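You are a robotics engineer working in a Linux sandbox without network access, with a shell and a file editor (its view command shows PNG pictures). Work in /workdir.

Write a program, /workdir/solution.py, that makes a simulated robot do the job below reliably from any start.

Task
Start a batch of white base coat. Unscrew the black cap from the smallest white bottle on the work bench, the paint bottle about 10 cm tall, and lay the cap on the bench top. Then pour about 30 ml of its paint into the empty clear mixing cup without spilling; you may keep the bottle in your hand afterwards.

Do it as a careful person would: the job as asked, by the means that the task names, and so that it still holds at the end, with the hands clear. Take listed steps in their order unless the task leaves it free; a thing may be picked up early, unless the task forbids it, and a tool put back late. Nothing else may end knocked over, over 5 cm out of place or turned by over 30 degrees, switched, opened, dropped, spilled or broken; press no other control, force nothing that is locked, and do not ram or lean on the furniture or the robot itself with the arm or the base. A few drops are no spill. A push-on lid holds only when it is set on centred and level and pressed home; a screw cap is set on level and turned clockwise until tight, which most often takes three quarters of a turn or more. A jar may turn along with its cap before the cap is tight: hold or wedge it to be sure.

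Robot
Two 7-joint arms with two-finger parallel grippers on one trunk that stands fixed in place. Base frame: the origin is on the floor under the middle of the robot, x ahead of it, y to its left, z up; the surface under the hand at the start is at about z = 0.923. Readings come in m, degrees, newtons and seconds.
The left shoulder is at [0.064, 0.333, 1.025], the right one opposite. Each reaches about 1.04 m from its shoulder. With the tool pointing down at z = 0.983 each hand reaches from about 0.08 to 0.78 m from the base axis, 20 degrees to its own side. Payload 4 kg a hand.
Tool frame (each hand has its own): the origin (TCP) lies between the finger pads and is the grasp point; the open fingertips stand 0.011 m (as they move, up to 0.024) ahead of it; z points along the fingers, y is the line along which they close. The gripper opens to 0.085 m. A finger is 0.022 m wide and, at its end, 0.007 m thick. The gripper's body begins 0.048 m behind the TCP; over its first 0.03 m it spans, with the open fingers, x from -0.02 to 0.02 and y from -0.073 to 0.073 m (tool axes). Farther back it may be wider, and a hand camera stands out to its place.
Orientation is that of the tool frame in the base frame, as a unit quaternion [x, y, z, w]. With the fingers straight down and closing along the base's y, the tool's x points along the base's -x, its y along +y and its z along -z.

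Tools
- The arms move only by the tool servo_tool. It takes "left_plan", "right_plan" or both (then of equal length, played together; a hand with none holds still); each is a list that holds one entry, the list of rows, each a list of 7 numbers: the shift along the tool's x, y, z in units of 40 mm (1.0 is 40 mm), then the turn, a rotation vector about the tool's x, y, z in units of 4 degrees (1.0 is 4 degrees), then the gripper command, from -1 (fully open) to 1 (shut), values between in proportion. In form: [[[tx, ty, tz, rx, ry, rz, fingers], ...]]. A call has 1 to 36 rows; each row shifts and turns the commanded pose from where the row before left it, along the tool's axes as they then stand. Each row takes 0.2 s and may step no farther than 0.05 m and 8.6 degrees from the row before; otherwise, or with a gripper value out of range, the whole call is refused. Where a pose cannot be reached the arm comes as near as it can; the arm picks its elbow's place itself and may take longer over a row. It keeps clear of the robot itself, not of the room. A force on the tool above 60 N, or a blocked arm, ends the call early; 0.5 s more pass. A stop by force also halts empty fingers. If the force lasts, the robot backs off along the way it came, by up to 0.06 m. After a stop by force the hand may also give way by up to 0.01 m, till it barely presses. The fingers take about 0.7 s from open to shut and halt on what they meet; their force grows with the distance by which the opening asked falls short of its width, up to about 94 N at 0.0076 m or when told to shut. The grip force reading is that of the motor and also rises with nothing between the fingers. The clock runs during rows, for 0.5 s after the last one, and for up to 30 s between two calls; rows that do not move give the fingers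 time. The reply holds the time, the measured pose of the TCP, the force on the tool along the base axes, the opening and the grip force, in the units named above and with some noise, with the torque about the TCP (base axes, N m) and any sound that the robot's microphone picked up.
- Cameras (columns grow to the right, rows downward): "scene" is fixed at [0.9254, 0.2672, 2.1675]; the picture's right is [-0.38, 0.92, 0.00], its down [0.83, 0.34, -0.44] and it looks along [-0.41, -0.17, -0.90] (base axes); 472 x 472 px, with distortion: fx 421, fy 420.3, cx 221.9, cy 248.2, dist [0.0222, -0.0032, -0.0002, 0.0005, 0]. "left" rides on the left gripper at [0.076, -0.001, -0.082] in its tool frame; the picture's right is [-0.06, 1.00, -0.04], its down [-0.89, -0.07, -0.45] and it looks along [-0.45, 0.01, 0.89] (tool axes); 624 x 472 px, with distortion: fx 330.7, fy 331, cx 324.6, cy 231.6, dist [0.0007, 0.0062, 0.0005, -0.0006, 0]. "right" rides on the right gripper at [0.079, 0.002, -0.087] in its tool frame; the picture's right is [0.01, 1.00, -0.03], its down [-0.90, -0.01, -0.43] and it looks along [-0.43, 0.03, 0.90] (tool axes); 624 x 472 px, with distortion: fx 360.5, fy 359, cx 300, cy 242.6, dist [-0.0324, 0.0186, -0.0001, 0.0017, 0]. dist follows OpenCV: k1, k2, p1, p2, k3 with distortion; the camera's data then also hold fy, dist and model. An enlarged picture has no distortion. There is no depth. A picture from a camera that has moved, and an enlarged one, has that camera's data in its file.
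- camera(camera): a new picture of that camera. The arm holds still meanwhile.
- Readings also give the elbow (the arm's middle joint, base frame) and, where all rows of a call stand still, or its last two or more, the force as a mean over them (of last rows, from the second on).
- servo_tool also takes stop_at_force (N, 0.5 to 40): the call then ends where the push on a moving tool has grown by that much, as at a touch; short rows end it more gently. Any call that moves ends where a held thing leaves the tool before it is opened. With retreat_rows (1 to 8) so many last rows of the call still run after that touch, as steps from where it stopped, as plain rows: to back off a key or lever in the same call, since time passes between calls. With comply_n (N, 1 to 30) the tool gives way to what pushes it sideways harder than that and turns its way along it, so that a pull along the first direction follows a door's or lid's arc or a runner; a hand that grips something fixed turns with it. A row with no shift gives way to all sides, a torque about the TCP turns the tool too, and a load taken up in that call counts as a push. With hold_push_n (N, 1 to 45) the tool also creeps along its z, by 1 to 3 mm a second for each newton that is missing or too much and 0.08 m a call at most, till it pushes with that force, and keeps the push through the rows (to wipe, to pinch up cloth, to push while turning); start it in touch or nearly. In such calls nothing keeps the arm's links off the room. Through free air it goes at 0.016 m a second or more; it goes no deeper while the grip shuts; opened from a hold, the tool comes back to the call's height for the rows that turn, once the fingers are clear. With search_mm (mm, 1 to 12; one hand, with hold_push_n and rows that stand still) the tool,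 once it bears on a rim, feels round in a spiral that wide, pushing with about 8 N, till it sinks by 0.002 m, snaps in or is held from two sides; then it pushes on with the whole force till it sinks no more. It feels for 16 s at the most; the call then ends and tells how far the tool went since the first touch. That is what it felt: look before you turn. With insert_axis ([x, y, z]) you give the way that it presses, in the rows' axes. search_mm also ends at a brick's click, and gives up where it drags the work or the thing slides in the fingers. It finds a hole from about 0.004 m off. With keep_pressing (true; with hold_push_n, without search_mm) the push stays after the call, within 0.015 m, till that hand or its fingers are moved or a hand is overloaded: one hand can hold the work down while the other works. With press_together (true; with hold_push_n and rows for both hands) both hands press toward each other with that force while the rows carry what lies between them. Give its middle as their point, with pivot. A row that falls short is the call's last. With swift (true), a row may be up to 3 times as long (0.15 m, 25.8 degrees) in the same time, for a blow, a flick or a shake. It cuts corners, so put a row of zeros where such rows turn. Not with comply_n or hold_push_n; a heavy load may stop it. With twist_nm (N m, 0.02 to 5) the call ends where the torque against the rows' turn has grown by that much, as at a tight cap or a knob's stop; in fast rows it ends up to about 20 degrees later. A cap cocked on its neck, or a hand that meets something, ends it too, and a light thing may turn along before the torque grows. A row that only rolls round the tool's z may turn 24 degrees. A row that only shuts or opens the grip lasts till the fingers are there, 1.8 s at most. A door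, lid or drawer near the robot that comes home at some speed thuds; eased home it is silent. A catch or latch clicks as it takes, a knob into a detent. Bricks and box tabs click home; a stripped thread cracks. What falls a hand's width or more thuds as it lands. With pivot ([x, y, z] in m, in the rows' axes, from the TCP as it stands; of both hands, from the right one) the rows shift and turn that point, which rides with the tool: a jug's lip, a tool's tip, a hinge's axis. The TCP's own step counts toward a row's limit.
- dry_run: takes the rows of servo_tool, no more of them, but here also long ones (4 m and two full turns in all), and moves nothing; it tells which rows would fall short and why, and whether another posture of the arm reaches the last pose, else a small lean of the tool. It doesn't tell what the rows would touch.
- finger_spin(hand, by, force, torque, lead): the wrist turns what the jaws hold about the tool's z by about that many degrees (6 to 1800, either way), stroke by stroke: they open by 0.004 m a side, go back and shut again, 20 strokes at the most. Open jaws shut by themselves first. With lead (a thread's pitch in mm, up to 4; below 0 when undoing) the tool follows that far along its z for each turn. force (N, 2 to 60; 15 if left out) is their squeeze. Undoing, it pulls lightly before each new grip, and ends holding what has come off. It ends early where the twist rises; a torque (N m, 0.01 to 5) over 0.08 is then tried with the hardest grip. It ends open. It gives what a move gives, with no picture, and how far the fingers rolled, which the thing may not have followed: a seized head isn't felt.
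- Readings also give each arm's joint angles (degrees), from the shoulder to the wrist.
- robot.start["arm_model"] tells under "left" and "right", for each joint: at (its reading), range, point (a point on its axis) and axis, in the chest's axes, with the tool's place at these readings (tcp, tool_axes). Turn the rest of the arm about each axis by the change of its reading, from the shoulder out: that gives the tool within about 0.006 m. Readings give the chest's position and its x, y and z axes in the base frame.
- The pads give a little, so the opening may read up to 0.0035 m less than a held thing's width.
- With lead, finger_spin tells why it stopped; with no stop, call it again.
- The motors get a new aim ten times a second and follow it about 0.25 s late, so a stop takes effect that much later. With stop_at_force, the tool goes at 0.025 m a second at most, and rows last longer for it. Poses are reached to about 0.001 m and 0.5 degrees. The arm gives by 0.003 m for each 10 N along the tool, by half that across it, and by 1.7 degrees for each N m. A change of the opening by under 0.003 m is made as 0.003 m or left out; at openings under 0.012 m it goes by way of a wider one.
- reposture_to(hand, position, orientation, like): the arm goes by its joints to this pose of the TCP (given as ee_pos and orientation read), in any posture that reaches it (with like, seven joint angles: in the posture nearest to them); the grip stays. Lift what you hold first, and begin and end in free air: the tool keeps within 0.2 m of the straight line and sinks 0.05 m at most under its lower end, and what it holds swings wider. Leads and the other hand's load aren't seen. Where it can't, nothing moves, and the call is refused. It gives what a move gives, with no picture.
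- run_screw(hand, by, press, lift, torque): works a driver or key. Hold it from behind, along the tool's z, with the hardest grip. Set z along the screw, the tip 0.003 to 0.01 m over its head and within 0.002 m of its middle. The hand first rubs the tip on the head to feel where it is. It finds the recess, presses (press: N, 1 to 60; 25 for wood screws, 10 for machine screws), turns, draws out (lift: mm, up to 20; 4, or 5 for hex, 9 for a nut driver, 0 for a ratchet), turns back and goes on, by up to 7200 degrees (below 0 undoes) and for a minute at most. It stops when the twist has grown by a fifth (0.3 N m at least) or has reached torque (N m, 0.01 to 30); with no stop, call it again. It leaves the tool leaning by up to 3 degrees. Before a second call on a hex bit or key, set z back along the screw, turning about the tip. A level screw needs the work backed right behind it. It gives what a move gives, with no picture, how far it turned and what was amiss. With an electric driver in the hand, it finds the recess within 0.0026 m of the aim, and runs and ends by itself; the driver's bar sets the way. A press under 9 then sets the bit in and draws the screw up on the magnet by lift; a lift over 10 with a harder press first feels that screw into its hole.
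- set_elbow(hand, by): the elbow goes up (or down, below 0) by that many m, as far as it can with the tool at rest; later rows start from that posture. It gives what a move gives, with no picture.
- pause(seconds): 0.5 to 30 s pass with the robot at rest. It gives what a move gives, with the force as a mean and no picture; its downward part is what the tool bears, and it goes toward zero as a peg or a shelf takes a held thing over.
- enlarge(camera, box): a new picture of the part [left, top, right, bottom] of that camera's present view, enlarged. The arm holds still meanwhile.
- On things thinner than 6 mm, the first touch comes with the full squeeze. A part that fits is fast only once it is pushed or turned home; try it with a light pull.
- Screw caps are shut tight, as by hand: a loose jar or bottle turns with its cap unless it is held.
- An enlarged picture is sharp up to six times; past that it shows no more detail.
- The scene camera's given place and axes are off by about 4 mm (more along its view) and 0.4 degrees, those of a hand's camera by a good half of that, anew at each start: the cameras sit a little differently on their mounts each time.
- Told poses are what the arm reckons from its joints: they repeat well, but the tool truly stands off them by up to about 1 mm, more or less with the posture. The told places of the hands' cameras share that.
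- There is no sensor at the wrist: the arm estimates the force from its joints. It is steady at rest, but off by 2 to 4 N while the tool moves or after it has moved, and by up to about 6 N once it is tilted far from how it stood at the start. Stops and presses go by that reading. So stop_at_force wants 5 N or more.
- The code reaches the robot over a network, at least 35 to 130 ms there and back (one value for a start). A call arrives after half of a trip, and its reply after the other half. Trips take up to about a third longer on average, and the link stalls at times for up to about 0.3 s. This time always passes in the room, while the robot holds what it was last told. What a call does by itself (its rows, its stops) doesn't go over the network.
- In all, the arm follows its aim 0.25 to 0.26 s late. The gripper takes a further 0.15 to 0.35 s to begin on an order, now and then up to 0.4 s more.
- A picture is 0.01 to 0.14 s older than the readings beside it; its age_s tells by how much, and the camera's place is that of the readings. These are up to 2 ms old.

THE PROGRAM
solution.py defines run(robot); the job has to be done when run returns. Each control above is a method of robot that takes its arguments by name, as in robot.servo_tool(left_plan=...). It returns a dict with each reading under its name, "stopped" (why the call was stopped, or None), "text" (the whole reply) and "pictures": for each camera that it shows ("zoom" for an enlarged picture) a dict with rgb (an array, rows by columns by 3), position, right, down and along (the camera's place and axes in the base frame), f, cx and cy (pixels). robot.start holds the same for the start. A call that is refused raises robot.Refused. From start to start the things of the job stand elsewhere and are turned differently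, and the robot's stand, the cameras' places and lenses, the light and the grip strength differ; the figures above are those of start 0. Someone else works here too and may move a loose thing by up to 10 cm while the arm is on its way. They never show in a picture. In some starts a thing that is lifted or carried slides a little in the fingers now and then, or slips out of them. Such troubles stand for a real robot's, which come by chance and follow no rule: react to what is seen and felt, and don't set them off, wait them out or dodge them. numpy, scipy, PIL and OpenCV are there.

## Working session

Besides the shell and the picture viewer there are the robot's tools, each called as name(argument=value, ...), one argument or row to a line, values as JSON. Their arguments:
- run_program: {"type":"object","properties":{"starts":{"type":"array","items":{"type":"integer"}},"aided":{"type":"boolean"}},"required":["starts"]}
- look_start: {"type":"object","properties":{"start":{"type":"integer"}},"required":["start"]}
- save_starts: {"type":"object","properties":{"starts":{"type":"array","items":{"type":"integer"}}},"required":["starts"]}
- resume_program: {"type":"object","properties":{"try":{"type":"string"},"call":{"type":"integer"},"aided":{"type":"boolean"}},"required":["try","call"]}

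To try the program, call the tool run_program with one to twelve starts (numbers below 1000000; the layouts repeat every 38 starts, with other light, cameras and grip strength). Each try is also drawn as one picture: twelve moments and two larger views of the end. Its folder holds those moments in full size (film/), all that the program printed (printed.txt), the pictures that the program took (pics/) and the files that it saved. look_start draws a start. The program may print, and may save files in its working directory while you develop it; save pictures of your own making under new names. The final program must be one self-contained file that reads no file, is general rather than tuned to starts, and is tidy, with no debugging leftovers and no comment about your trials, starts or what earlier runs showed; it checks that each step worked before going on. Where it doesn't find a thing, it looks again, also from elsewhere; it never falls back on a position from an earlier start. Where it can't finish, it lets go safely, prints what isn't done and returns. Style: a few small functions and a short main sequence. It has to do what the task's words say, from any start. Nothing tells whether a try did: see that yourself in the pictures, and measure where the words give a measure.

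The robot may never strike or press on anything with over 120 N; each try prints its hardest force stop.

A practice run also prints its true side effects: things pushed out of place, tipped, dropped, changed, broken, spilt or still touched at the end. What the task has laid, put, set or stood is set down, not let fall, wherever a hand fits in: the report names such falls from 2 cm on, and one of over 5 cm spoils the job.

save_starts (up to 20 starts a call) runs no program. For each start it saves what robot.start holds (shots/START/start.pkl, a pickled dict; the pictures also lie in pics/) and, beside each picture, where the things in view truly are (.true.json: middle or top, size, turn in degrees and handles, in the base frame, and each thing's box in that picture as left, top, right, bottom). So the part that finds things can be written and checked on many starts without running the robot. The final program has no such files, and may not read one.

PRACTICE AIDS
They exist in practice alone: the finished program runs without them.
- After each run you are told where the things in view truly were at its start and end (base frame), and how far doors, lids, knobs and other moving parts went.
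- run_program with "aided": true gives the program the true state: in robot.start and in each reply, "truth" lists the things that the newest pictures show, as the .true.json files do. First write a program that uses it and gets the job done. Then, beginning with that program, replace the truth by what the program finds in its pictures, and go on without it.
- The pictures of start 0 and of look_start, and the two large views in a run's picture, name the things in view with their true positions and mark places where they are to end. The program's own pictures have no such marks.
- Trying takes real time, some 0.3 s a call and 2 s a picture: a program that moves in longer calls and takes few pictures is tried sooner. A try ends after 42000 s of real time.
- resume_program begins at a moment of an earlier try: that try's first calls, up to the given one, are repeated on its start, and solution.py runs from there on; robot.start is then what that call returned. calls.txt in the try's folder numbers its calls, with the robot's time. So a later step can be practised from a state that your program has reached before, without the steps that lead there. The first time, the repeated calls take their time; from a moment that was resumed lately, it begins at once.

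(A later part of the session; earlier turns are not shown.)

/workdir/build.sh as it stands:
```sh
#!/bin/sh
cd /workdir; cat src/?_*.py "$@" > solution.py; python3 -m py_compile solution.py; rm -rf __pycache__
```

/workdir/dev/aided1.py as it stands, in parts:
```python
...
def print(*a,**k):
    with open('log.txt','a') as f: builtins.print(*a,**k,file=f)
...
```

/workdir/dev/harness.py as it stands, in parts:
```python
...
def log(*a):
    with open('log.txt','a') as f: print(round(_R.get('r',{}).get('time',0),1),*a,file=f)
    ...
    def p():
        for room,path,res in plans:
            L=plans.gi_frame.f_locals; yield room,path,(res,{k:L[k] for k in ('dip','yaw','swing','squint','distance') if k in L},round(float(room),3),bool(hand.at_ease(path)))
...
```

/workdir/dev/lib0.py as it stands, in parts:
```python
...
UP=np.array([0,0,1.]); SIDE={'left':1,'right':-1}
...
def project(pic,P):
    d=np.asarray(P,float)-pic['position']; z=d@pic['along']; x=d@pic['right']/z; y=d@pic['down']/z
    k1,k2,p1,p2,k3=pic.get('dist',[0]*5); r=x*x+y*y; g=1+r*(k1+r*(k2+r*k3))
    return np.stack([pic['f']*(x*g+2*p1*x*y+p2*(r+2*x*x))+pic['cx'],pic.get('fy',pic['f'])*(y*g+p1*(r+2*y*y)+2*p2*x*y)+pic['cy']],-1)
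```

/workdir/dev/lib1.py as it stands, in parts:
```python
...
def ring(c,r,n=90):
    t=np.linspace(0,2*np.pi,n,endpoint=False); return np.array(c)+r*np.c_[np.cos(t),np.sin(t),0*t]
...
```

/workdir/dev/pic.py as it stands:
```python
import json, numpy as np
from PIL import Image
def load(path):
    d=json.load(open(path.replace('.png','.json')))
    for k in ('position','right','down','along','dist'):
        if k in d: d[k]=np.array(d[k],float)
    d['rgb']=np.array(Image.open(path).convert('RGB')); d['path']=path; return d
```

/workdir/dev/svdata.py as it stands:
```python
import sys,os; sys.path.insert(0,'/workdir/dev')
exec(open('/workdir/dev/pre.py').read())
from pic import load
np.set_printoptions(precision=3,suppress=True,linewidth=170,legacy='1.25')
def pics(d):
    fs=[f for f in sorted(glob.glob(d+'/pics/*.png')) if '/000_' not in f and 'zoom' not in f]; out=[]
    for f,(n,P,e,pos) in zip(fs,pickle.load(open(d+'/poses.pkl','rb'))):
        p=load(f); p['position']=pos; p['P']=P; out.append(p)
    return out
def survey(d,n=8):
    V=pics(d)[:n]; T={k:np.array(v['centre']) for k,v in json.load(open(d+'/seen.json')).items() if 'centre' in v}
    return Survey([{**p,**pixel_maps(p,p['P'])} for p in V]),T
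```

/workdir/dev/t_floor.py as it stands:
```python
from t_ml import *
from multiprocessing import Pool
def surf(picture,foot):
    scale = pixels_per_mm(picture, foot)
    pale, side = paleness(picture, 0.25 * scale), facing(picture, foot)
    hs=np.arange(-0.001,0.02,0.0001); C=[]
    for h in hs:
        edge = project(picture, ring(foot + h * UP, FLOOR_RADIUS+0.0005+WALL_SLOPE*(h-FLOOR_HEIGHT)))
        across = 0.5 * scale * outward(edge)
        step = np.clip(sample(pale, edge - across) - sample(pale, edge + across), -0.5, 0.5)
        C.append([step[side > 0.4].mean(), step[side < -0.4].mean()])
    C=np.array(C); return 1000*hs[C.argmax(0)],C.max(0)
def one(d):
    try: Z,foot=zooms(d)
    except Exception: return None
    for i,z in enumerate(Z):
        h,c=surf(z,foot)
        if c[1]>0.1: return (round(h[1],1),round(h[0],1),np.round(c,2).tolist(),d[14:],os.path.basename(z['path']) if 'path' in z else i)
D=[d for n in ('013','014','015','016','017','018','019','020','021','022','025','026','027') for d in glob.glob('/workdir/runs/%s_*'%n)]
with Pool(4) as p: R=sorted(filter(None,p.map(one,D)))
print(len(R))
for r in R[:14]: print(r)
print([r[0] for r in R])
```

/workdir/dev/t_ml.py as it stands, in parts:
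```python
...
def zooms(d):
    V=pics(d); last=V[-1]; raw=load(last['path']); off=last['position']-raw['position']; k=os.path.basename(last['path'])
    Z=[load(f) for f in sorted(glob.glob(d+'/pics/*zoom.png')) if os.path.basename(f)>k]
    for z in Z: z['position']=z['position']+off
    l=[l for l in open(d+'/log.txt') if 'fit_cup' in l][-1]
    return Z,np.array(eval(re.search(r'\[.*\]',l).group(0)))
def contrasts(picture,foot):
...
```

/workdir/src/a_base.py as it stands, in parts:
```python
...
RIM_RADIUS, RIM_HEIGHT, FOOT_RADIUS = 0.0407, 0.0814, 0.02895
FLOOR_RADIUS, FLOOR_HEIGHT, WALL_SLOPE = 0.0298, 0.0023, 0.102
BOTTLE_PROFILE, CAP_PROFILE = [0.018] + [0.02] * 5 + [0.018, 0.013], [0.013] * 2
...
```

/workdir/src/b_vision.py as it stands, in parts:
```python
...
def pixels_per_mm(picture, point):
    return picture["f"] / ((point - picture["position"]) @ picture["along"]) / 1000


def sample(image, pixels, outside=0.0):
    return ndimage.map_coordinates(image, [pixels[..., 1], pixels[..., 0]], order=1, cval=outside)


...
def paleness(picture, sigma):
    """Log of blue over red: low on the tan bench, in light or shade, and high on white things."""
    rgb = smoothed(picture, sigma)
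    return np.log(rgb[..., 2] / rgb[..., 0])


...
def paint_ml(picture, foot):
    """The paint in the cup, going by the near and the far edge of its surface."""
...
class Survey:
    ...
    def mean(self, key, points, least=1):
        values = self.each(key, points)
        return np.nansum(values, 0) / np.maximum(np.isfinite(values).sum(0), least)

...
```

```bash
cd /workdir/dev && python3 - <<'EOF'
s=open('t_floor.py').read()
a=s.index('def one'); b=s.index('D=[')
s=s[:a]+'''def inner(z,foot):
    pale=paleness(z,2); P=np.vstack([ring(foot+0.003*UP,r) for r in (0.005,0.01,0.015,0.02)])
    return float(np.median(sample(pale,project(z,P))))
def one(d):
    try: Z,foot=zooms(d)
    except Exception: return None
    if not Z: return None
    p0=inner(Z[0],foot)
    for i,z in enumerate(Z):
        dp=inner(z,foot)-p0
        if dp>0.08:
            h,c=surf(z,foot); return (round(float(h.mean()),1),round(float(h[0]),1),round(float(h[1]),1),round(dp,2),d[14:],os.path.basename(z['path']))
'''+s[b:]
open('t_floor.py','w').write(s)
EOF
python3 t_floor.py 2>&1; grep -rn "FLOOR_HEIGHT\|0\.0023\|2\.3" cal.py lib0.py lib1.py aided1.py | head
```

```text
40
(0.8, 0.4, 1.2, 0.14, '018_start54', '110_zoom.png')
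(0.8, 0.5, 1.1, 0.15, '019_start16', '105_zoom.png')
(0.9, 0.4, 1.3, 0.11, '013_start41', '099_zoom.png')
(0.9, 0.4, 1.4, 0.09, '022_start119', '109_zoom.png')
(0.9, 0.5, 1.2, 0.16, '013_start38', '095_zoom.png')
(0.9, 0.5, 1.2, 0.19, '022_start118', '112_zoom.png')
(0.9, 0.5, 1.3, 0.17, '018_start55', '111_zoom.png')
(0.9, 0.5, 1.3, 0.19, '013_start40', '097_zoom.png')
(0.9, 0.6, 1.1, 0.13, '018_start49', '110_zoom.png')
(0.9, 0.6, 1.1, 0.2, '013_start45', '096_zoom.png')
(0.9, 0.6, 1.2, 0.13, '017_start79', '148_zoom.png')
(0.9, 0.6, 1.2, 0.19, '022_start120', '114_zoom.png')
(0.9, 0.7, 1.0, 0.22, '013_start43', '099_zoom.png')
(1.0, 0.5, 1.4, 0.16, '018_start48', '106_zoom.png')
[0.8, 0.8, 0.9, 0.9, 0.9, 0.9, 0.9, 0.9, 0.9, 0.9, 0.9, 0.9, 0.9, 1.0, 1.0, 1.0, 1.0, 1.0, 1.0, 1.0, 1.0, 1.0, 1.0, 1.1, 1.1, 1.1, 1.1, 1.1, 1.1, 1.1, 1.1, 1.1, 1.1, 1.1, 1.1, 1.1, 1.1, 1.1, 1.2, 1.2]
```

```bash
cd /workdir/dev && cat > t_floor2.py <<'EOF'
from t_ml import *
rows=[]
for s in (20,24):
    Z,foot=zooms('/workdir/runs/027_start%d'%s); out=[]
    for z in [Z[0]]+Z[4:10]:
        c=project(z,foot+0.004*UP); r=int(40*pixels_per_mm(z,foot))
        im=cv2.resize(z['rgb'][int(c[1])-r:int(c[1])+r,int(c[0])-r:int(c[0])+r,::-1],(240,240),interpolation=cv2.INTER_CUBIC)
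        cv2.putText(im,'%.0f'%paint_ml(z,foot),(5,22),0,0.7,(0,0,255),2); out.append(im)
    rows.append(np.hstack(out))
cv2.imwrite('z3.png',np.vstack(rows))
EOF
python3 t_floor2.py
```

```text
(no output)
```

View /workdir/dev/z3.png

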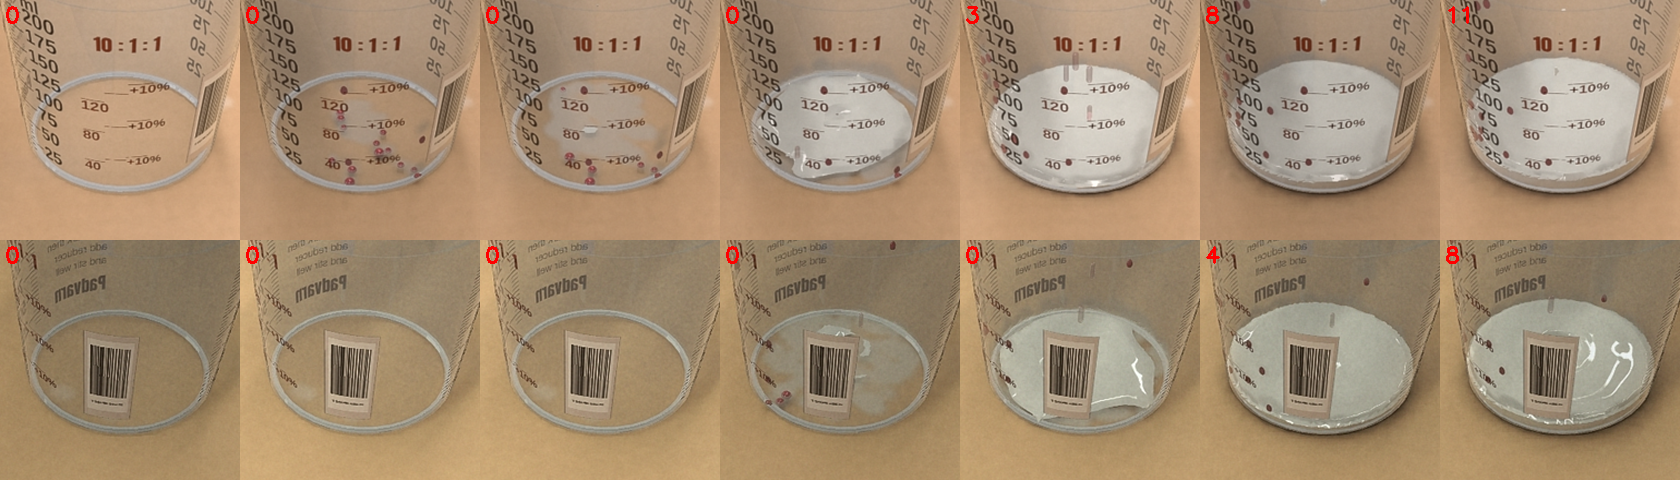

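```bash
cd /workdir/dev && grep -il "spil" ../runs/*/printed.txt ../runs/*/calls.txt | head -3; cat > t_scale.py <<'EOF'
from t_ml import *
def unwrap(z,foot,a0,t=0.0013):
    h=np.arange(0.064,0,-0.0001)[:,None]; a=a0+np.linspace(-0.4,0.4,160)[None]
    r=FLOOR_RADIUS+WALL_SLOPE*(h-FLOOR_HEIGHT)+t
    P=np.stack([r*np.cos(a),r*np.sin(a),h+0*a],-1)+foot
    px=project(z,P).astype(np.float32)
    im=cv2.remap(z['rgb'][...,::-1].copy(),px[...,0],px[...,1],cv2.INTER_CUBIC)
    depths=np.arange(0,0.07,0.00005); radii=FLOOR_RADIUS+WALL_SLOPE*depths
    vol=1e6*np.pi/3*depths*(FLOOR_RADIUS**2+FLOOR_RADIUS*radii+radii**2)
    for ml in (25,50,75,100,125,150,175,200):
        y=int(round((0.064-FLOOR_HEIGHT-np.interp(ml,vol,depths))/0.0001))
        for x in range(0,160,30): cv2.line(im,(x,y),(x+6,y),(0,0,255),1)
    return im
out=[]
for s,yaw in ((25,-150),(20,-25),(21,179),(23,-20),(24,120)):
    Z,foot=zooms('/workdir/runs/027_start%d'%s); print(s,foot.tolist())
    if s==25: off=np.degrees(np.arctan2(*(Z[0]['position']-foot)[1::-1]))-yaw-4
    a=np.radians(yaw+off); out+=[unwrap(Z[0],foot,a),unwrap(Z[0],foot,a+np.pi)]
cv2.imwrite('z2.png',np.hstack(out))
EOF
python3 t_scale.py
```

```text
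25 [0.4168, 0.132, 0.9108]
20 [0.53, 0.1293, 0.925]
21 [0.3326, 0.0831, 0.9128]
23 [0.7361, 0.1275, 0.9256]
24 [0.7516, -0.1102, 0.9237]
```

View /workdir/dev/z2.png

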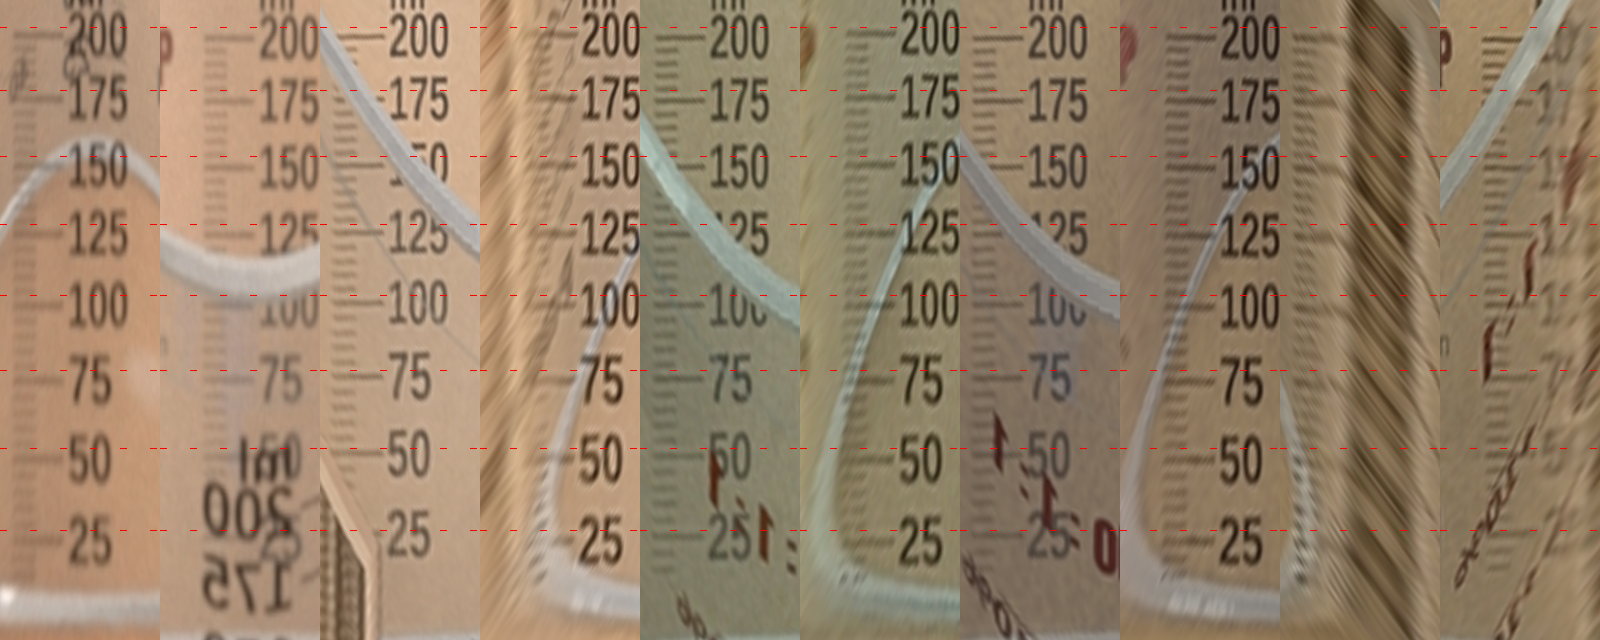

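```bash
cd /workdir && head -12 dev/svdata.py | cut -c1-160; sed -i 's/FLOOR_RADIUS, FLOOR_HEIGHT, WALL_SLOPE = 0.0298, 0.0023, 0.102/FLOOR_RADIUS, FLOOR_HEIGHT, WALL_SLOPE = 0.0299, 0.0016, 0.1/' src/a_base.py && ./build.sh && cd dev && cat > t_ml3.py <<'EOF'
from t_ml import *
from multiprocessing import Pool
def one(d):
    try: Z,foot=zooms(d)
    except Exception: return ''
    old=[float(l.split()[-1]) for l in open(d+'/log.txt') if ' paint_ml ' in l]
    if not old or len(Z)<len(old): return ''
    new=[paint_ml(z,foot) for z in Z[-len(old):]]
    return d[14:]+' '+' '.join('%.0f'%(n-o) for n,o in zip(new,old))+' -> %.1f'%new[-1]
print(FLOOR_HEIGHT)
D=[d for n in ('018','019','022','027') for d in sorted(glob.glob('/workdir/runs/%s_*'%n))]
with Pool(4) as p: print('\n'.join(filter(None,p.map(one,D))))
EOF
python3 t_ml3.py
```

```text
import sys,os; sys.path.insert(0,'/workdir/dev')
exec(open('/workdir/dev/pre.py').read())
from pic import load
np.set_printoptions(precision=3,suppress=True,linewidth=170,legacy='1.25')
def pics(d):
    fs=[f for f in sorted(glob.glob(d+'/pics/*.png')) if '/000_' not in f and 'zoom' not in f]; out=[]
    for f,(n,P,e,pos) in zip(fs,pickle.load(open(d+'/poses.pkl','rb'))):
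        p=load(f); p['position']=pos; p['P']=P; out.append(p)
    return out
def survey(d,n=8):
    V=pics(d)[:n]; T={k:np.array(v['centre']) for k,v in json.load(open(d+'/seen.json')).items() if 'centre' in v}
    return Survey([{**p,**pixel_maps(p,p['P'])} for p in V]),T
0.0016
018_start48 0 0 0 0 0 0 2 2 2 2 2 2 2 2 2 -> 33.9
018_start49 0 0 0 0 0 0 0 2 2 2 3 3 2 2 2 3 2 3 2 2 -> 33.3
018_start53 0 0 0 0 0 0 0 1 2 2 2 2 3 3 2 3 2 3 3 -> 32.2
018_start54 0 0 0 0 0 0 0 2 2 2 2 2 2 2 2 2 2 2 2 3 -> 32.2
018_start55 0 0 0 0 0 0 0 1 2 2 2 2 2 2 2 2 2 2 -> 31.9
018_start56 0 0 0 0 0 2 2 2 2 2 2 2 2 2 -> 31.3
018_start57 0 0 0 0 0 0 0 4 2 2 2 2 2 2 2 2 2 2 2 2 -> 31.7
018_start77 0 0 0 0 0 0 -3 2 2 2 2 2 2 2 2 2 2 2 2 -> 32.4
018_start78 0 0 0 0 0 0 0 2 2 2 2 2 2 2 2 3 2 -> 31.3
018_start90 0 0 0 0 0 0 0 0 2 2 2 2 2 2 2 2 2 2 2 -> 32.2
019_start16 0 0 0 0 -21 0 2 2 2 3 2 3 2 2 2 2 3 3 3 -> 32.7
019_start18 0 0 0 0 0 0 0 1 2 2 2 2 2 2 2 2 2 2 2 2 -> 31.4
019_start19 0 0 0 0 0 0 0 1 2 2 2 2 2 2 2 2 2 2 2 2 -> 32.0
022_start115 0 0 0 0 0 0 0 2 3 3 2 3 3 2 3 3 3 -> 32.2
022_start116 0 0 0 0 0 0 0 2 2 2 2 2 3 2 2 3 2 2 -> 31.6
022_start117 0 0 0 0 0 0 0 1 2 2 2 2 2 2 2 2 2 2 2 -> 31.7
022_start118 0 0 0 0 0 0 0 2 2 2 2 2 2 2 2 2 2 2 2 -> 31.7
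022_start119 0 0 0 0 0 1 2 2 2 2 2 2 2 2 2 2 2 -> 31.4
022_start120 0 0 0 0 0 0 0 2 2 2 2 3 2 2 2 2 2 2 2 2 -> 32.0
022_start17 0 0 0 0 0 0 2 2 2 2 2 3 3 2 2 2 3 -> 31.6
022_start57 0 0 0 0 0 0 0 2 2 2 2 2 2 2 2 2 -> 33.0
027_start20 0 0 0 0 0 0 1 2 2 2 3 2 3 3 3 2 2 -> 32.5
027_start21 0 0 0 0 0 0 0 2 2 2 3 3 3 3 3 3 3 2 -> 32.5
027_start22 0 0 0 0 0 0 0 3 3 3 3 3 2 2 2 3 3 3 -> 32.0
027_start23 0 0 0 0 0 0 2 2 2 2 2 2 2 2 2 -> 31.6
027_start24 0 0 0 0 0 0 0 2 2 2 2 2 2 2 2 2 2 2 -> 32.2
027_start25 0 0 0 0 0 0 0 1 2 2 2 2 2 2 2 2 2 2 -> 31.4
```

```bash
cd /workdir/dev && cat > t_ml4.py <<'EOF'
from t_ml import *
from multiprocessing import Pool
def one(d):
    try: Z,foot=zooms(d)
    except Exception: return None
    n=sum(' paint_ml ' in l for l in open(d+'/log.txt'))
    if n<8 or len(Z)<n: return None
    R=[]
    for z in Z[-n:]:
        v,C=contrasts(z,foot); a,f=np.maximum(C,0).T; both=np.sqrt(np.outer(a,f))*(np.abs(v-v[:,None])<9); V=(v+v[:,None])/2
        R.append((paint_ml(z,foot),both.max(),both[V>20].max()))
    R=np.array(R); k=np.argmax(R[:,0]>1)
    return d[14:],R[:k,2].max(),R[R[:,0]>20,1].min(),np.diff(R[:,0]).min(),np.diff(R[:,0]).max()
D=[d for n in ('013','017','018','019','022','025','026','027') for d in sorted(glob.glob('/workdir/runs/%s_*'%n))]
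with Pool(4) as p: R=list(filter(None,p.map(one,D)))
print(len(R))
for k,rev in ((1,True),(2,False),(3,False),(4,True)): print([(r[0],round(r[k],3)) for r in sorted(R,key=lambda r:r[k],reverse=rev)[:4]])
EOF
python3 t_ml4.py
```

```text
40
[('019_start16', 0.042), ('013_start45', 0.036), ('027_start22', 0.032), ('017_start79', 0.029)]
[('022_start57', 0.062), ('018_start78', 0.064), ('018_start57', 0.066), ('022_start116', 0.066)]
[('018_start78', -1.474), ('013_start46', -1.325), ('013_start45', -1.01), ('019_start18', -0.281)]
[('013_start42', 9.984), ('018_start55', 9.396), ('022_start116', 9.283), ('027_start25', 9.256)]
```

```bash
cd /workdir/dev && sed -i 's/return d\[14:\],R.*/return d[14:],(R[:k,2]\/np.maximum(R[:k,1],0.04)).max(),R[k:,1].min(),R[:k,1].min(),R[0,2]/' t_ml4.py && python3 t_ml4.py
```

```text
40
[('019_start16', 0.426), ('022_start118', 0.384), ('013_start45', 0.361), ('027_start22', 0.343)]
[('022_start116', 0.04), ('022_start57', 0.041), ('013_start41', 0.043), ('013_start42', 0.052)]
[('018_start53', 0.063), ('022_start118', 0.068), ('022_start117', 0.07), ('018_start77', 0.073)]
[('013_start45', 0.028), ('027_start22', 0.028), ('019_start16', 0.024), ('013_start42', 0.024)]
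```

```bash
cd /workdir && ./build.sh dev/harness.py && grep -n "FLOOR_HEIGHT, WALL" solution.py
```

```text
27:FLOOR_RADIUS, FLOOR_HEIGHT, WALL_SLOPE = 0.0299, 0.0016, 0.1
```

run_program(
  starts=[1027,1029,1031,1033,1035,1037,1039,1041,1043,1045,1047,1050],
)

```text
start 1027: the program ran to its end; ended at 246 s after 127 calls; force stops 0; side effects: none; picture: runs/028_start1027/film.png
truly, at the start (base frame, m): white paint bottle middle [0.433, 0.042, 0.971], turned -40.0 degrees; work bench top top [0.648, -0.088, 0.923], turned 94.0 degrees; mixing cup middle [0.817, -0.081, 0.964], turned -95.0 degrees; bottle cap middle [0.433, 0.042, 1.015], turned -40.0 degrees; cotton swab middle [0.416, -0.185, 0.925], turned 165.0 degrees; bottle cap middle [0.681, -0.092, 1.082], turned 108.0 degrees; nitrile glove middle [0.44, 0.299, 0.934]; gloss clear bottle middle [0.681, -0.092, 1.006], turned 108.0 degrees; bottle cap middle [0.697, -0.304, 1.119], turned 58.0 degrees; bottle cap middle [0.618, -0.374, 1.015], turned 78.0 degrees; masking film roll middle [0.384, 0.451, 0.933], turned 162.0 degrees; reducer bottle middle [0.697, -0.304, 1.024], turned 58.0 degrees; candy paint bottle middle [0.618, -0.374, 0.971], turned 78.0 degrees
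truly, at the end (base frame, m): white paint bottle middle [0.824, -0.071, 1.256], turned -30.0 degrees; work bench top top [0.648, -0.088, 0.923], turned 94.0 degrees; mixing cup middle [0.817, -0.081, 0.964], turned -95.0 degrees; bottle cap middle [0.697, -0.304, 1.119], turned 58.0 degrees; bottle cap middle [0.618, -0.374, 1.015], turned 78.0 degrees; reducer bottle middle [0.697, -0.304, 1.024], turned 58.0 degrees; candy paint bottle middle [0.618, -0.374, 0.971], turned 78.0 degrees; bottle cap middle [0.681, -0.092, 1.082], turned 108.0 degrees; gloss clear bottle middle [0.681, -0.092, 1.006], turned 108.0 degrees; sanding pad middle [0.673, -0.456, 0.925], turned 176.0 degrees; cotton swab middle [0.416, -0.185, 0.925], turned 165.0 degrees; paper towel middle [0.457, -0.47, 0.934], its own corners [[0.562, -0.516, 0.93], [0.517, -0.382, 0.927], [0.351, -0.418, 0.924], [0.401, -0.562, 0.923]], 82% lying open; right glasses arm middle [0.461, -0.569, 0.929], turned to -0.0 degrees (shut 84.0, open 0.0); bottle cap middle [0.36, -0.019, 0.931], turned 173.0 degrees; paper slip middle [0.675, 0.173, 0.926], its own corners [[0.703, 0.164, 0.925], [0.668, 0.202, 0.925], [0.647, 0.182, 0.925], [0.683, 0.145, 0.925]], 100% lying open; reading glasses middle [0.476, -0.658, 0.938], turned 52.0 degrees
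truly, parts that move: right glasses arm turns from 84 (shut) to 0 (open) degrees: -0 at the start, -0 to -0 on the way, -0 at the end
Done: the cap lies on the bench and the cup holds 29 ml.

start 1029: the program ran to its end; ended at 276 s after 139 calls; force stops 0; side effects: none; picture: runs/028_start1029/film.png
truly, at the start (base frame, m): white paint bottle middle [0.405, 0.021, 0.966], turned 15.0 degrees; work bench top top [0.552, 0.131, 0.917], turned -89.0 degrees; mixing cup middle [0.396, 0.212, 0.959], turned -10.0 degrees; bottle cap middle [0.405, 0.021, 1.009], turned 15.0 degrees; bottle cap middle [0.52, 0.141, 1.076], turned -31.0 degrees; bottle cap middle [0.514, 0.361, 1.113], turned -123.0 degrees; gloss clear bottle middle [0.52, 0.141, 1.0], turned -31.0 degrees; reducer bottle middle [0.514, 0.361, 1.019], turned -123.0 degrees; paper slip middle [0.514, -0.129, 0.92], its own corners [[0.486, -0.119, 0.92], [0.52, -0.158, 0.92], [0.541, -0.139, 0.92], [0.507, -0.1, 0.92]], 100% lying open; cup lid middle [0.514, -0.129, 0.921], turned -89.0 degrees; bottle cap middle [0.588, 0.403, 1.009], turned -60.0 degrees; nitrile glove middle [0.55, -0.285, 0.928]; candy paint bottle middle [0.588, 0.403, 0.966], turned -60.0 degrees
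truly, at the end (base frame, m): white paint bottle middle [0.4, 0.204, 1.25], turned 2.0 degrees; work bench top top [0.552, 0.131, 0.917], turned -89.0 degrees; mixing cup middle [0.396, 0.212, 0.959], turned -10.0 degrees; bottle cap middle [0.52, 0.141, 1.076], turned -31.0 degrees; reducer bottle middle [0.514, 0.361, 1.019], turned -123.0 degrees; bottle cap middle [0.514, 0.361, 1.113], turned -123.0 degrees; gloss clear bottle middle [0.52, 0.141, 1.0], turned -31.0 degrees; bottle cap middle [0.588, 0.403, 1.009], turned -60.0 degrees; sanding pad middle [0.547, 0.507, 0.919], turned -69.0 degrees; candy paint bottle middle [0.588, 0.403, 0.966], turned -60.0 degrees; bottle cap middle [0.381, -0.06, 0.926], turned -18.0 degrees; light towel middle [0.506, 0.724, 0.924], its own corners [[0.347, 0.799, 0.919], [0.49, 0.58, 0.919], [0.679, 0.655, 0.919], [0.552, 0.873, 0.929]], 52% lying open; cotton swab middle [0.704, 0.231, 0.919], turned 4.0 degrees
Done: the cap lies on the bench and the cup holds 30 ml.

start 1031: the program ran to its end; ended at 270 s after 139 calls; force stops 0; side effects: none; picture: runs/028_start1031/film.png
truly, at the start (base frame, m): white paint bottle middle [0.406, -0.134, 0.961], turned -167.0 degrees; work bench top top [0.546, 0.148, 0.913], turned -90.0 degrees; mixing cup middle [0.689, 0.113, 0.954], turned 3.0 degrees; bottle cap middle [0.523, 0.16, 1.072], turned -118.0 degrees; bottle cap middle [0.406, -0.134, 1.005], turned -167.0 degrees; gloss clear bottle middle [0.523, 0.16, 0.996], turned -118.0 degrees; bottle cap middle [0.522, 0.373, 1.109], turned -101.0 degrees; paper slip middle [0.503, -0.112, 0.916], its own corners [[0.476, -0.101, 0.915], [0.509, -0.141, 0.915], [0.53, -0.123, 0.915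], [0.497, -0.083, 0.915]], 100% lying open; cup lid middle [0.503, -0.112, 0.916], turned -90.0 degrees; nitrile glove middle [0.536, -0.269, 0.923]; reducer bottle middle [0.522, 0.373, 1.014], turned -101.0 degrees; bottle cap middle [0.584, 0.421, 1.005], turned -156.0 degrees
truly, at the end (base frame, m): white paint bottle middle [0.692, 0.125, 1.246], turned -151.0 degrees; work bench top top [0.546, 0.148, 0.913], turned -90.0 degrees; mixing cup middle [0.689, 0.113, 0.954], turned 3.0 degrees; paper slip middle [0.503, -0.112, 0.916], its own corners [[0.476, -0.101, 0.915], [0.509, -0.141, 0.915], [0.53, -0.123, 0.915], [0.497, -0.083, 0.915]], 100% lying open; cup lid middle [0.503, -0.112, 0.916], turned -90.0 degrees; nitrile glove middle [0.73, -0.251, 0.924]; bottle cap middle [0.523, 0.16, 1.072], turned -118.0 degrees; nitrile glove middle [0.536, -0.269, 0.923]; gloss clear bottle middle [0.523, 0.16, 0.996], turned -118.0 degrees; bottle cap middle [0.359, -0.039, 0.921], turned 65.0 degrees; bottle cap middle [0.522, 0.373, 1.109], turned -101.0 degrees; cotton swab middle [0.698, 0.235, 0.914], turned 11.0 degrees; masking film roll middle [0.776, -0.407, 0.922], turned -22.0 degrees; reducer bottle middle [0.522, 0.373, 1.014], turned -101.0 degrees; candy paint bottle middle [0.584, 0.421, 0.961], turned -156.0 degrees
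Done: the cap lies on the bench and the cup holds 29 ml.

start 1033: the program ran to its end; ended at 258 s after 136 calls; force stops 0; side effects: none; picture: runs/028_start1033/film.png
truly, at the start (base frame, m): white paint bottle middle [0.728, -0.154, 0.961], turned -44.0 degrees; work bench top top [0.581, 0.148, 0.912], turned -91.0 degrees; mixing cup middle [0.717, 0.099, 0.953], turned 75.0 degrees; bottle cap middle [0.535, 0.177, 1.071], turned -109.0 degrees; gloss clear bottle middle [0.535, 0.177, 0.995], turned -109.0 degrees; bottle cap middle [0.554, 0.386, 1.108], turned -134.0 degrees; paper slip middle [0.533, -0.111, 0.915], its own corners [[0.506, -0.099, 0.914], [0.539, -0.14, 0.914], [0.561, -0.122, 0.914], [0.528, -0.082, 0.914]], 100% lying open; cup lid middle [0.533, -0.111, 0.915], turned -91.0 degrees; reducer bottle middle [0.554, 0.386, 1.014], turned -134.0 degrees; nitrile glove middle [0.564, -0.268, 0.923]
truly, at the end (base frame, m): white paint bottle middle [0.721, 0.108, 1.247], turned -5.0 degrees; work bench top top [0.581, 0.148, 0.912], turned -91.0 degrees; mixing cup middle [0.717, 0.099, 0.953], turned 75.0 degrees; paper slip middle [0.533, -0.111, 0.915], its own corners [[0.506, -0.099, 0.914], [0.539, -0.14, 0.914], [0.561, -0.122, 0.914], [0.528, -0.082, 0.914]], 100% lying open; cup lid middle [0.533, -0.111, 0.915], turned -91.0 degrees; nitrile glove middle [0.759, -0.254, 0.924]; nitrile glove middle [0.564, -0.268, 0.923]; bottle cap middle [0.535, 0.177, 1.071], turned -109.0 degrees; gloss clear bottle middle [0.535, 0.177, 0.995], turned -109.0 degrees; bottle cap middle [0.359, -0.041, 0.921], turned -164.0 degrees; masking film roll middle [0.802, -0.411, 0.921], turned -23.0 degrees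; cotton swab middle [0.812, 0.305, 0.914], turned -39.0 degrees; reducer bottle middle [0.554, 0.386, 1.014], turned -134.0 degrees; bottle cap middle [0.623, 0.42, 1.004], turned -128.0 degrees; candy paint bottle middle [0.623, 0.42, 0.961], turned -128.0 degrees
Done: the cap lies on the bench and the cup holds 30 ml.

start 1035: the program ran to its end; ended at 247 s after 130 calls; force stops 0; side effects: none; picture: runs/028_start1035/film.png
truly, at the start (base frame, m): white paint bottle middle [0.416, -0.096, 0.974], turned -45.0 degrees; work bench top top [0.57, 0.159, 0.925], turned -87.0 degrees; mixing cup middle [0.298, 0.012, 0.966], turned -9.0 degrees; bottle cap middle [0.543, 0.174, 1.084], turned -47.0 degrees; bottle cap middle [0.416, -0.096, 1.017], turned -45.0 degrees; gloss clear bottle middle [0.543, 0.174, 1.008], turned -47.0 degrees; bottle cap middle [0.53, 0.401, 1.121], turned -57.0 degrees; paper slip middle [0.541, -0.102, 0.928], its own corners [[0.513, -0.093, 0.927], [0.548, -0.131, 0.927], [0.569, -0.111, 0.927], [0.533, -0.074, 0.927]], 100% lying open; cup lid middle [0.541, -0.102, 0.928], turned -87.0 degrees; nitrile glove middle [0.582, -0.257, 0.936]; reducer bottle middle [0.53, 0.401, 1.027], turned -57.0 degrees
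truly, at the end (base frame, m): white paint bottle middle [0.303, 0.018, 1.259], turned -37.0 degrees; work bench top top [0.57, 0.159, 0.925], turned -87.0 degrees; mixing cup middle [0.298, 0.012, 0.966], turned -9.0 degrees; bottle cap middle [0.421, -0.001, 0.934], turned 176.0 degrees; paper slip middle [0.541, -0.102, 0.928], its own corners [[0.513, -0.093, 0.927], [0.548, -0.131, 0.927], [0.569, -0.111, 0.927], [0.533, -0.074, 0.927]], 100% lying open; cup lid middle [0.541, -0.102, 0.928], turned -87.0 degrees; nitrile glove middle [0.582, -0.257, 0.936]; bottle cap middle [0.543, 0.174, 1.084], turned -47.0 degrees; gloss clear bottle middle [0.543, 0.174, 1.008], turned -47.0 degrees; tracing pad middle [0.572, -0.535, 0.959], turned -79.0 degrees; plastic bag middle [0.352, -0.62, 0.959]; wrapped panel pack middle [0.57, -0.53, 0.941], turned -81.0 degrees; sketch pad middle [0.579, -0.544, 0.97], turned -81.0 degrees
Done: the cap lies on the bench and the cup holds 30 ml.

start 1037: the program ran to its end; ended at 265 s after 139 calls; force stops 0; side effects: none; picture: runs/028_start1037/film.png
truly, at the start (base frame, m): white paint bottle middle [0.406, -0.072, 0.967], turned -107.0 degrees; mixing cup middle [0.727, 0.096, 0.96], turned 54.0 degrees; bottle cap middle [0.406, -0.072, 1.011], turned -107.0 degrees; bottle cap middle [0.565, 0.121, 1.078], turned -99.0 degrees; gloss clear bottle middle [0.565, 0.121, 1.002], turned -99.0 degrees; bottle cap middle [0.534, 0.328, 1.115], turned -75.0 degrees; reducer bottle middle [0.534, 0.328, 1.02], turned -75.0 degrees; paper slip middle [0.565, -0.163, 0.922], its own corners [[0.537, -0.154, 0.921], [0.573, -0.191, 0.921], [0.593, -0.171, 0.921], [0.557, -0.134, 0.921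]], 100% lying open; cup lid middle [0.565, -0.163, 0.922], turned -86.0 degrees; nitrile glove middle [0.609, -0.317, 0.93]; bottle cap middle [0.623, 0.375, 1.011], turned -90.0 degrees
truly, at the end (base frame, m): white paint bottle middle [0.728, 0.103, 1.255], turned -88.0 degrees; work bench top top [0.589, 0.099, 0.919], turned -86.0 degrees; mixing cup middle [0.727, 0.096, 0.96], turned 54.0 degrees; paper slip middle [0.565, -0.163, 0.922], its own corners [[0.537, -0.154, 0.921], [0.573, -0.191, 0.921], [0.593, -0.171, 0.921], [0.557, -0.134, 0.921]], 100% lying open; cup lid middle [0.565, -0.163, 0.922], turned -86.0 degrees; bottle cap middle [0.565, 0.121, 1.078], turned -99.0 degrees; gloss clear bottle middle [0.565, 0.121, 1.002], turned -99.0 degrees; nitrile glove middle [0.802, -0.285, 0.93]; nitrile glove middle [0.609, -0.317, 0.93]; bottle cap middle [0.534, 0.328, 1.115], turned -75.0 degrees; bottle cap middle [0.38, 0.02, 0.927], turned 110.0 degrees; cotton swab middle [0.841, 0.238, 0.92], turned 21.0 degrees; bottle cap middle [0.623, 0.375, 1.011], turned -90.0 degrees; reducer bottle middle [0.534, 0.328, 1.02], turned -75.0 degrees; candy paint bottle middle [0.623, 0.375, 0.967], turned -90.0 degrees; masking film roll middle [0.86, -0.437, 0.927], turned -18.0 degrees
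Done: the cap lies on the bench and the cup holds 29 ml.

start 1039: the program ran to its end; ended at 353 s after 196 calls; force stops 0; side effects: none; picture: runs/028_start1039/film.png
truly, at the start (base frame, m): white paint bottle middle [0.75, -0.106, 0.959], turned 180.0 degrees; work bench top top [0.927, 0.164, 0.911], turned -87.0 degrees; mixing cup middle [0.719, 0.087, 0.952], turned 146.0 degrees
truly, at the end (base frame, m): white paint bottle middle [0.717, 0.096, 1.243], turned -106.0 degrees; work bench top top [0.927, 0.164, 0.911], turned -87.0 degrees; mixing cup middle [0.719, 0.087, 0.952], turned 146.0 degrees; bottle cap middle [0.666, -0.091, 0.919], turned 55.0 degrees; bottle cap middle [0.899, 0.185, 1.07], turned -101.0 degrees; paper slip middle [0.897, -0.097, 0.914], its own corners [[0.869, -0.088, 0.913], [0.905, -0.126, 0.913], [0.925, -0.106, 0.913], [0.89, -0.068, 0.913]], 100% lying open; cup lid middle [0.897, -0.097, 0.914], turned -87.0 degrees; gloss clear bottle middle [0.899, 0.185, 0.994], turned -101.0 degrees; nitrile glove middle [0.938, -0.252, 0.922]; bottle cap middle [0.899, 0.396, 1.107], turned -141.0 degrees; reducer bottle middle [0.899, 0.396, 1.012], turned -141.0 degrees
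Looking again: the cup has been moved.
Done: the cap lies on the bench and the cup holds 30 ml.

start 1041: the program ran to its end; ended at 260 s after 133 calls; force stops 0; side effects: none; picture: runs/028_start1041/film.png
truly, at the start (base frame, m): white paint bottle middle [0.431, 0.127, 0.96], turned 60.0 degrees; work bench top top [0.571, 0.114, 0.912], turned -96.0 degrees; mixing cup middle [0.742, 0.107, 0.953], turned -140.0 degrees; bottle cap middle [0.558, 0.351, 1.108], turned -117.0 degrees; bottle cap middle [0.524, 0.14, 1.071], turned -116.0 degrees; bottle cap middle [0.431, 0.127, 1.004], turned 60.0 degrees; reducer bottle middle [0.558, 0.351, 1.013], turned -117.0 degrees; gloss clear bottle middle [0.524, 0.14, 0.995], turned -116.0 degrees; paper slip middle [0.503, -0.14, 0.915], its own corners [[0.477, -0.126, 0.914], [0.506, -0.169, 0.914], [0.529, -0.153, 0.914], [0.5, -0.11, 0.914]], 100% lying open; cup lid middle [0.503, -0.14, 0.915], turned -96.0 degrees; bottle cap middle [0.657, 0.376, 1.004], turned -148.0 degrees; candy paint bottle middle [0.657, 0.376, 0.96], turned -148.0 degrees; nitrile glove middle [0.52, -0.299, 0.923]; sanding pad middle [0.608, 0.478, 0.914], turned -91.0 degrees
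truly, at the end (base frame, m): white paint bottle middle [0.742, 0.099, 1.246], turned -20.0 degrees; work bench top top [0.571, 0.114, 0.912], turned -96.0 degrees; mixing cup middle [0.742, 0.107, 0.953], turned -140.0 degrees; bottle cap middle [0.657, 0.376, 1.004], turned -148.0 degrees; bottle cap middle [0.558, 0.351, 1.108], turned -117.0 degrees; reducer bottle middle [0.558, 0.351, 1.013], turned -117.0 degrees; candy paint bottle middle [0.657, 0.376, 0.96], turned -148.0 degrees; sanding pad middle [0.608, 0.478, 0.914], turned -91.0 degrees; paper towel middle [0.82, 0.461, 0.922], its own corners [[0.724, 0.523, 0.919], [0.747, 0.384, 0.916], [0.916, 0.393, 0.912], [0.889, 0.543, 0.912]], 82% lying open; cotton swab middle [0.731, 0.25, 0.913], turned -45.0 degrees; bottle cap middle [0.524, 0.14, 1.071], turned -116.0 degrees; gloss clear bottle middle [0.524, 0.14, 0.995], turned -116.0 degrees; right glasses arm middle [0.883, 0.544, 0.918], turned to -0.0 degrees (shut 84.0, open 0.0); reading glasses middle [0.836, 0.618, 0.926], turned -106.0 degrees; light towel middle [0.594, 0.709, 0.919], its own corners [[0.444, 0.801, 0.914], [0.561, 0.567, 0.913], [0.758, 0.62, 0.913], [0.656, 0.851, 0.924]], 52% lying open; left glasses arm middle [0.915, 0.657, 0.918], turned to 0.0 degrees (shut 86.0, open 0.0)
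truly, parts that move: right glasses arm turns from 84 (shut) to 0 (open) degrees: -0 at the start, -0 to -0 on the way, -0 at the end; left glasses arm turns from 86 (shut) to 0 (open) degrees: 0 at the start, 0 to 0 on the way, 0 at the end
Done: the cap lies on the bench and the cup holds 30 ml.

start 1043: the program ran to its end; ended at 238 s after 119 calls; force stops 0; side effects: none; picture: runs/028_start1043/film.png
truly, at the start (base frame, m): white paint bottle middle [0.366, -0.123, 0.978], turned -50.0 degrees; work bench top top [0.586, 0.112, 0.93], turned -91.0 degrees; mixing cup middle [0.361, -0.028, 0.971], turned -29.0 degrees; bottle cap middle [0.366, -0.123, 1.022], turned -50.0 degrees; bottle cap middle [0.55, 0.142, 1.089], turned -149.0 degrees; gloss clear bottle middle [0.55, 0.142, 1.013], turned -149.0 degrees; bottle cap middle [0.556, 0.355, 1.126], turned -123.0 degrees; paper slip middle [0.537, -0.146, 0.933], its own corners [[0.51, -0.135, 0.932], [0.543, -0.175, 0.932], [0.565, -0.157, 0.932], [0.532, -0.117, 0.932]], 100% lying open; cup lid middle [0.537, -0.146, 0.933], turned -91.0 degrees; nitrile glove middle [0.567, -0.304, 0.941]; reducer bottle middle [0.556, 0.355, 1.031], turned -123.0 degrees
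truly, at the end (base frame, m): white paint bottle middle [0.356, -0.019, 1.264], turned -91.0 degrees; work bench top top [0.586, 0.112, 0.93], turned -91.0 degrees; mixing cup middle [0.361, -0.028, 0.971], turned -29.0 degrees; paper slip middle [0.537, -0.146, 0.933], its own corners [[0.51, -0.135, 0.932], [0.543, -0.175, 0.932], [0.565, -0.157, 0.932], [0.532, -0.117, 0.932]], 100% lying open; cup lid middle [0.537, -0.146, 0.933], turned -91.0 degrees; bottle cap middle [0.46, -0.04, 0.938], turned 58.0 degrees; nitrile glove middle [0.567, -0.304, 0.941]; bottle cap middle [0.55, 0.142, 1.089], turned -149.0 degrees; gloss clear bottle middle [0.55, 0.142, 1.013], turned -149.0 degrees; tracing pad middle [0.538, -0.575, 0.964], turned -82.0 degrees; sketch pad middle [0.545, -0.586, 0.973], turned -84.0 degrees; wrapped panel pack middle [0.535, -0.575, 0.945], turned -85.0 degrees; nitrile glove middle [0.762, -0.29, 0.941]; plastic bag middle [0.311, -0.649, 0.964]; bottle cap middle [0.556, 0.355, 1.126], turned -123.0 degrees
Done: the cap lies on the bench and the cup holds 30 ml.

start 1045: the program ran to its end; ended at 247 s after 121 calls; force stops 0; side effects: none; picture: runs/028_start1045/film.png
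truly, at the start (base frame, m): white paint bottle middle [0.587, -0.16, 0.968], turned -117.0 degrees; mixing cup middle [0.624, 0.078, 0.961], turned 58.0 degrees; bottle cap middle [0.536, 0.076, 1.079], turned -46.0 degrees; bottle cap middle [0.554, 0.288, 1.116], turned -119.0 degrees; gloss clear bottle middle [0.536, 0.076, 1.003], turned -46.0 degrees; reducer bottle middle [0.554, 0.288, 1.021], turned -119.0 degrees; bottle cap middle [0.587, -0.16, 1.012], turned -117.0 degrees; paper slip middle [0.512, -0.197, 0.923], its own corners [[0.485, -0.184, 0.922], [0.515, -0.226, 0.922], [0.538, -0.21, 0.922], [0.508, -0.168, 0.922]], 100% lying open; cup lid middle [0.512, -0.197, 0.923], turned -95.0 degrees; nitrile glove middle [0.532, -0.356, 0.93]; bottle cap middle [0.635, 0.33, 1.012], turned -105.0 degrees; candy paint bottle middle [0.635, 0.33, 0.968], turned -105.0 degrees
truly, at the end (base frame, m): white paint bottle middle [0.634, 0.069, 1.24], turned -120.0 degrees; mixing cup middle [0.624, 0.078, 0.961], turned 58.0 degrees; bottle cap middle [0.554, 0.288, 1.116], turned -119.0 degrees; reducer bottle middle [0.554, 0.288, 1.021], turned -119.0 degrees; bottle cap middle [0.536, 0.076, 1.079], turned -46.0 degrees; bottle cap middle [0.635, 0.33, 1.012], turned -105.0 degrees; gloss clear bottle middle [0.536, 0.076, 1.003], turned -46.0 degrees; candy paint bottle middle [0.635, 0.33, 0.968], turned -105.0 degrees; sanding pad middle [0.602, 0.432, 0.922], turned -48.0 degrees; cotton swab middle [0.717, 0.193, 0.921], turned -34.0 degrees; bottle cap middle [0.42, -0.02, 0.928], turned -156.0 degrees; light towel middle [0.587, 0.653, 0.927], its own corners [[0.436, 0.743, 0.922], [0.557, 0.511, 0.921], [0.753, 0.568, 0.921], [0.647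, 0.796, 0.932]], 52% lying open; paper slip middle [0.512, -0.197, 0.923], its own corners [[0.485, -0.184, 0.922], [0.515, -0.226, 0.922], [0.538, -0.21, 0.922], [0.508, -0.168, 0.922]], 100% lying open; cup lid middle [0.512, -0.197, 0.923], turned -95.0 degrees; paper towel middle [0.818, 0.409, 0.93], its own corners [[0.721, 0.47, 0.927], [0.747, 0.331, 0.924], [0.915, 0.343, 0.92], [0.886, 0.493, 0.92]], 82% lying open
Done: the cap lies on the bench and the cup holds 31 ml.

start 1047: the program ran to its end; ended at 269 s after 134 calls; force stops 0; side effects: none; picture: runs/028_start1047/film.png
truly, at the start (base frame, m): white paint bottle middle [0.748, 0.022, 0.963], turned 33.0 degrees; work bench top top [0.592, 0.036, 0.914], turned -93.0 degrees; mixing cup middle [0.333, 0.083, 0.955], turned 179.0 degrees; bottle cap middle [0.577, 0.262, 1.11], turned -100.0 degrees; bottle cap middle [0.55, 0.061, 1.073], turned -58.0 degrees; reducer bottle middle [0.577, 0.262, 1.016], turned -100.0 degrees; paper slip middle [0.534, -0.22, 0.917], its own corners [[0.507, -0.208, 0.916], [0.538, -0.25, 0.916], [0.56, -0.233, 0.916], [0.529, -0.191, 0.916]], 100% lying open; cup lid middle [0.534, -0.22, 0.917], turned -93.0 degrees; gloss clear bottle middle [0.55, 0.061, 0.997], turned -58.0 degrees; nitrile glove middle [0.557, -0.379, 0.925]; bottle cap middle [0.664, 0.323, 1.006], turned -133.0 degrees
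truly, at the end (base frame, m): white paint bottle middle [0.338, 0.073, 1.242], turned 5.0 degrees; work bench top top [0.592, 0.036, 0.914], turned -93.0 degrees; mixing cup middle [0.333, 0.083, 0.955], turned 179.0 degrees; bottle cap middle [0.55, 0.061, 1.073], turned -58.0 degrees; reducer bottle middle [0.577, 0.262, 1.016], turned -100.0 degrees; bottle cap middle [0.577, 0.262, 1.11], turned -100.0 degrees; sanding pad middle [0.584, 0.393, 0.916], turned -87.0 degrees; gloss clear bottle middle [0.55, 0.061, 0.997], turned -58.0 degrees; bottle cap middle [0.419, -0.019, 0.923], turned -26.0 degrees; bottle cap middle [0.664, 0.323, 1.006], turned -133.0 degrees; candy paint bottle middle [0.664, 0.323, 0.963], turned -133.0 degrees
Done: the cap lies on the bench and the cup holds 30 ml.

start 1050: the program ran to its end; ended at 262 s after 133 calls; force stops 0; side effects: none; picture: runs/028_start1050/film.png
truly, at the start (base frame, m): white paint bottle middle [0.424, 0.132, 0.972], turned -67.0 degrees; work bench top top [0.606, -0.06, 0.924], turned 83.0 degrees; mixing cup middle [0.752, -0.11, 0.965], turned 120.0 degrees; bottle cap middle [0.424, 0.132, 1.016], turned -67.0 degrees; bottle cap middle [0.626, -0.083, 1.083], turned 53.0 degrees; cotton swab middle [0.4, -0.131, 0.926], turned -157.0 degrees; bottle cap middle [0.598, -0.282, 1.12], turned 76.0 degrees; gloss clear bottle middle [0.626, -0.083, 1.007], turned 53.0 degrees; nitrile glove middle [0.47, 0.358, 0.935]; bottle cap middle [0.538, -0.328, 1.016], turned 97.0 degrees; reducer bottle middle [0.598, -0.282, 1.025], turned 76.0 degrees; candy paint bottle middle [0.538, -0.328, 0.972], turned 97.0 degrees; paper towel middle [0.351, -0.402, 0.935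], its own corners [[0.446, -0.466, 0.931], [0.425, -0.326, 0.928], [0.257, -0.332, 0.925], [0.28, -0.482, 0.924]], 82% lying open; masking film roll middle [0.442, 0.518, 0.934], turned 151.0 degrees
truly, at the end (base frame, m): white paint bottle middle [0.754, -0.12, 1.257], turned -107.0 degrees; work bench top top [0.606, -0.06, 0.924], turned 83.0 degrees; mixing cup middle [0.752, -0.11, 0.965], turned 120.0 degrees; paper slip middle [0.68, 0.193, 0.927], its own corners [[0.705, 0.179, 0.926], [0.677, 0.222, 0.926], [0.654, 0.207, 0.926], [0.682, 0.164, 0.926]], 100% lying open; cup lid middle [0.68, 0.193, 0.927], turned 83.0 degrees; gloss clear bottle middle [0.626, -0.083, 1.007], turned 53.0 degrees; bottle cap middle [0.626, -0.083, 1.083], turned 53.0 degrees; bottle cap middle [0.598, -0.282, 1.12], turned 76.0 degrees; nitrile glove middle [0.665, 0.353, 0.935]; reducer bottle middle [0.598, -0.282, 1.025], turned 76.0 degrees; bottle cap middle [0.359, 0.079, 0.932], turned -113.0 degrees; nitrile glove middle [0.47, 0.358, 0.935]; bottle cap middle [0.538, -0.328, 1.016], turned 97.0 degrees; cotton swab middle [0.4, -0.131, 0.926], turned -157.0 degrees; candy paint bottle middle [0.538, -0.328, 0.972], turned 97.0 degrees
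Done: the cap lies on the bench and the cup holds 29 ml.
```

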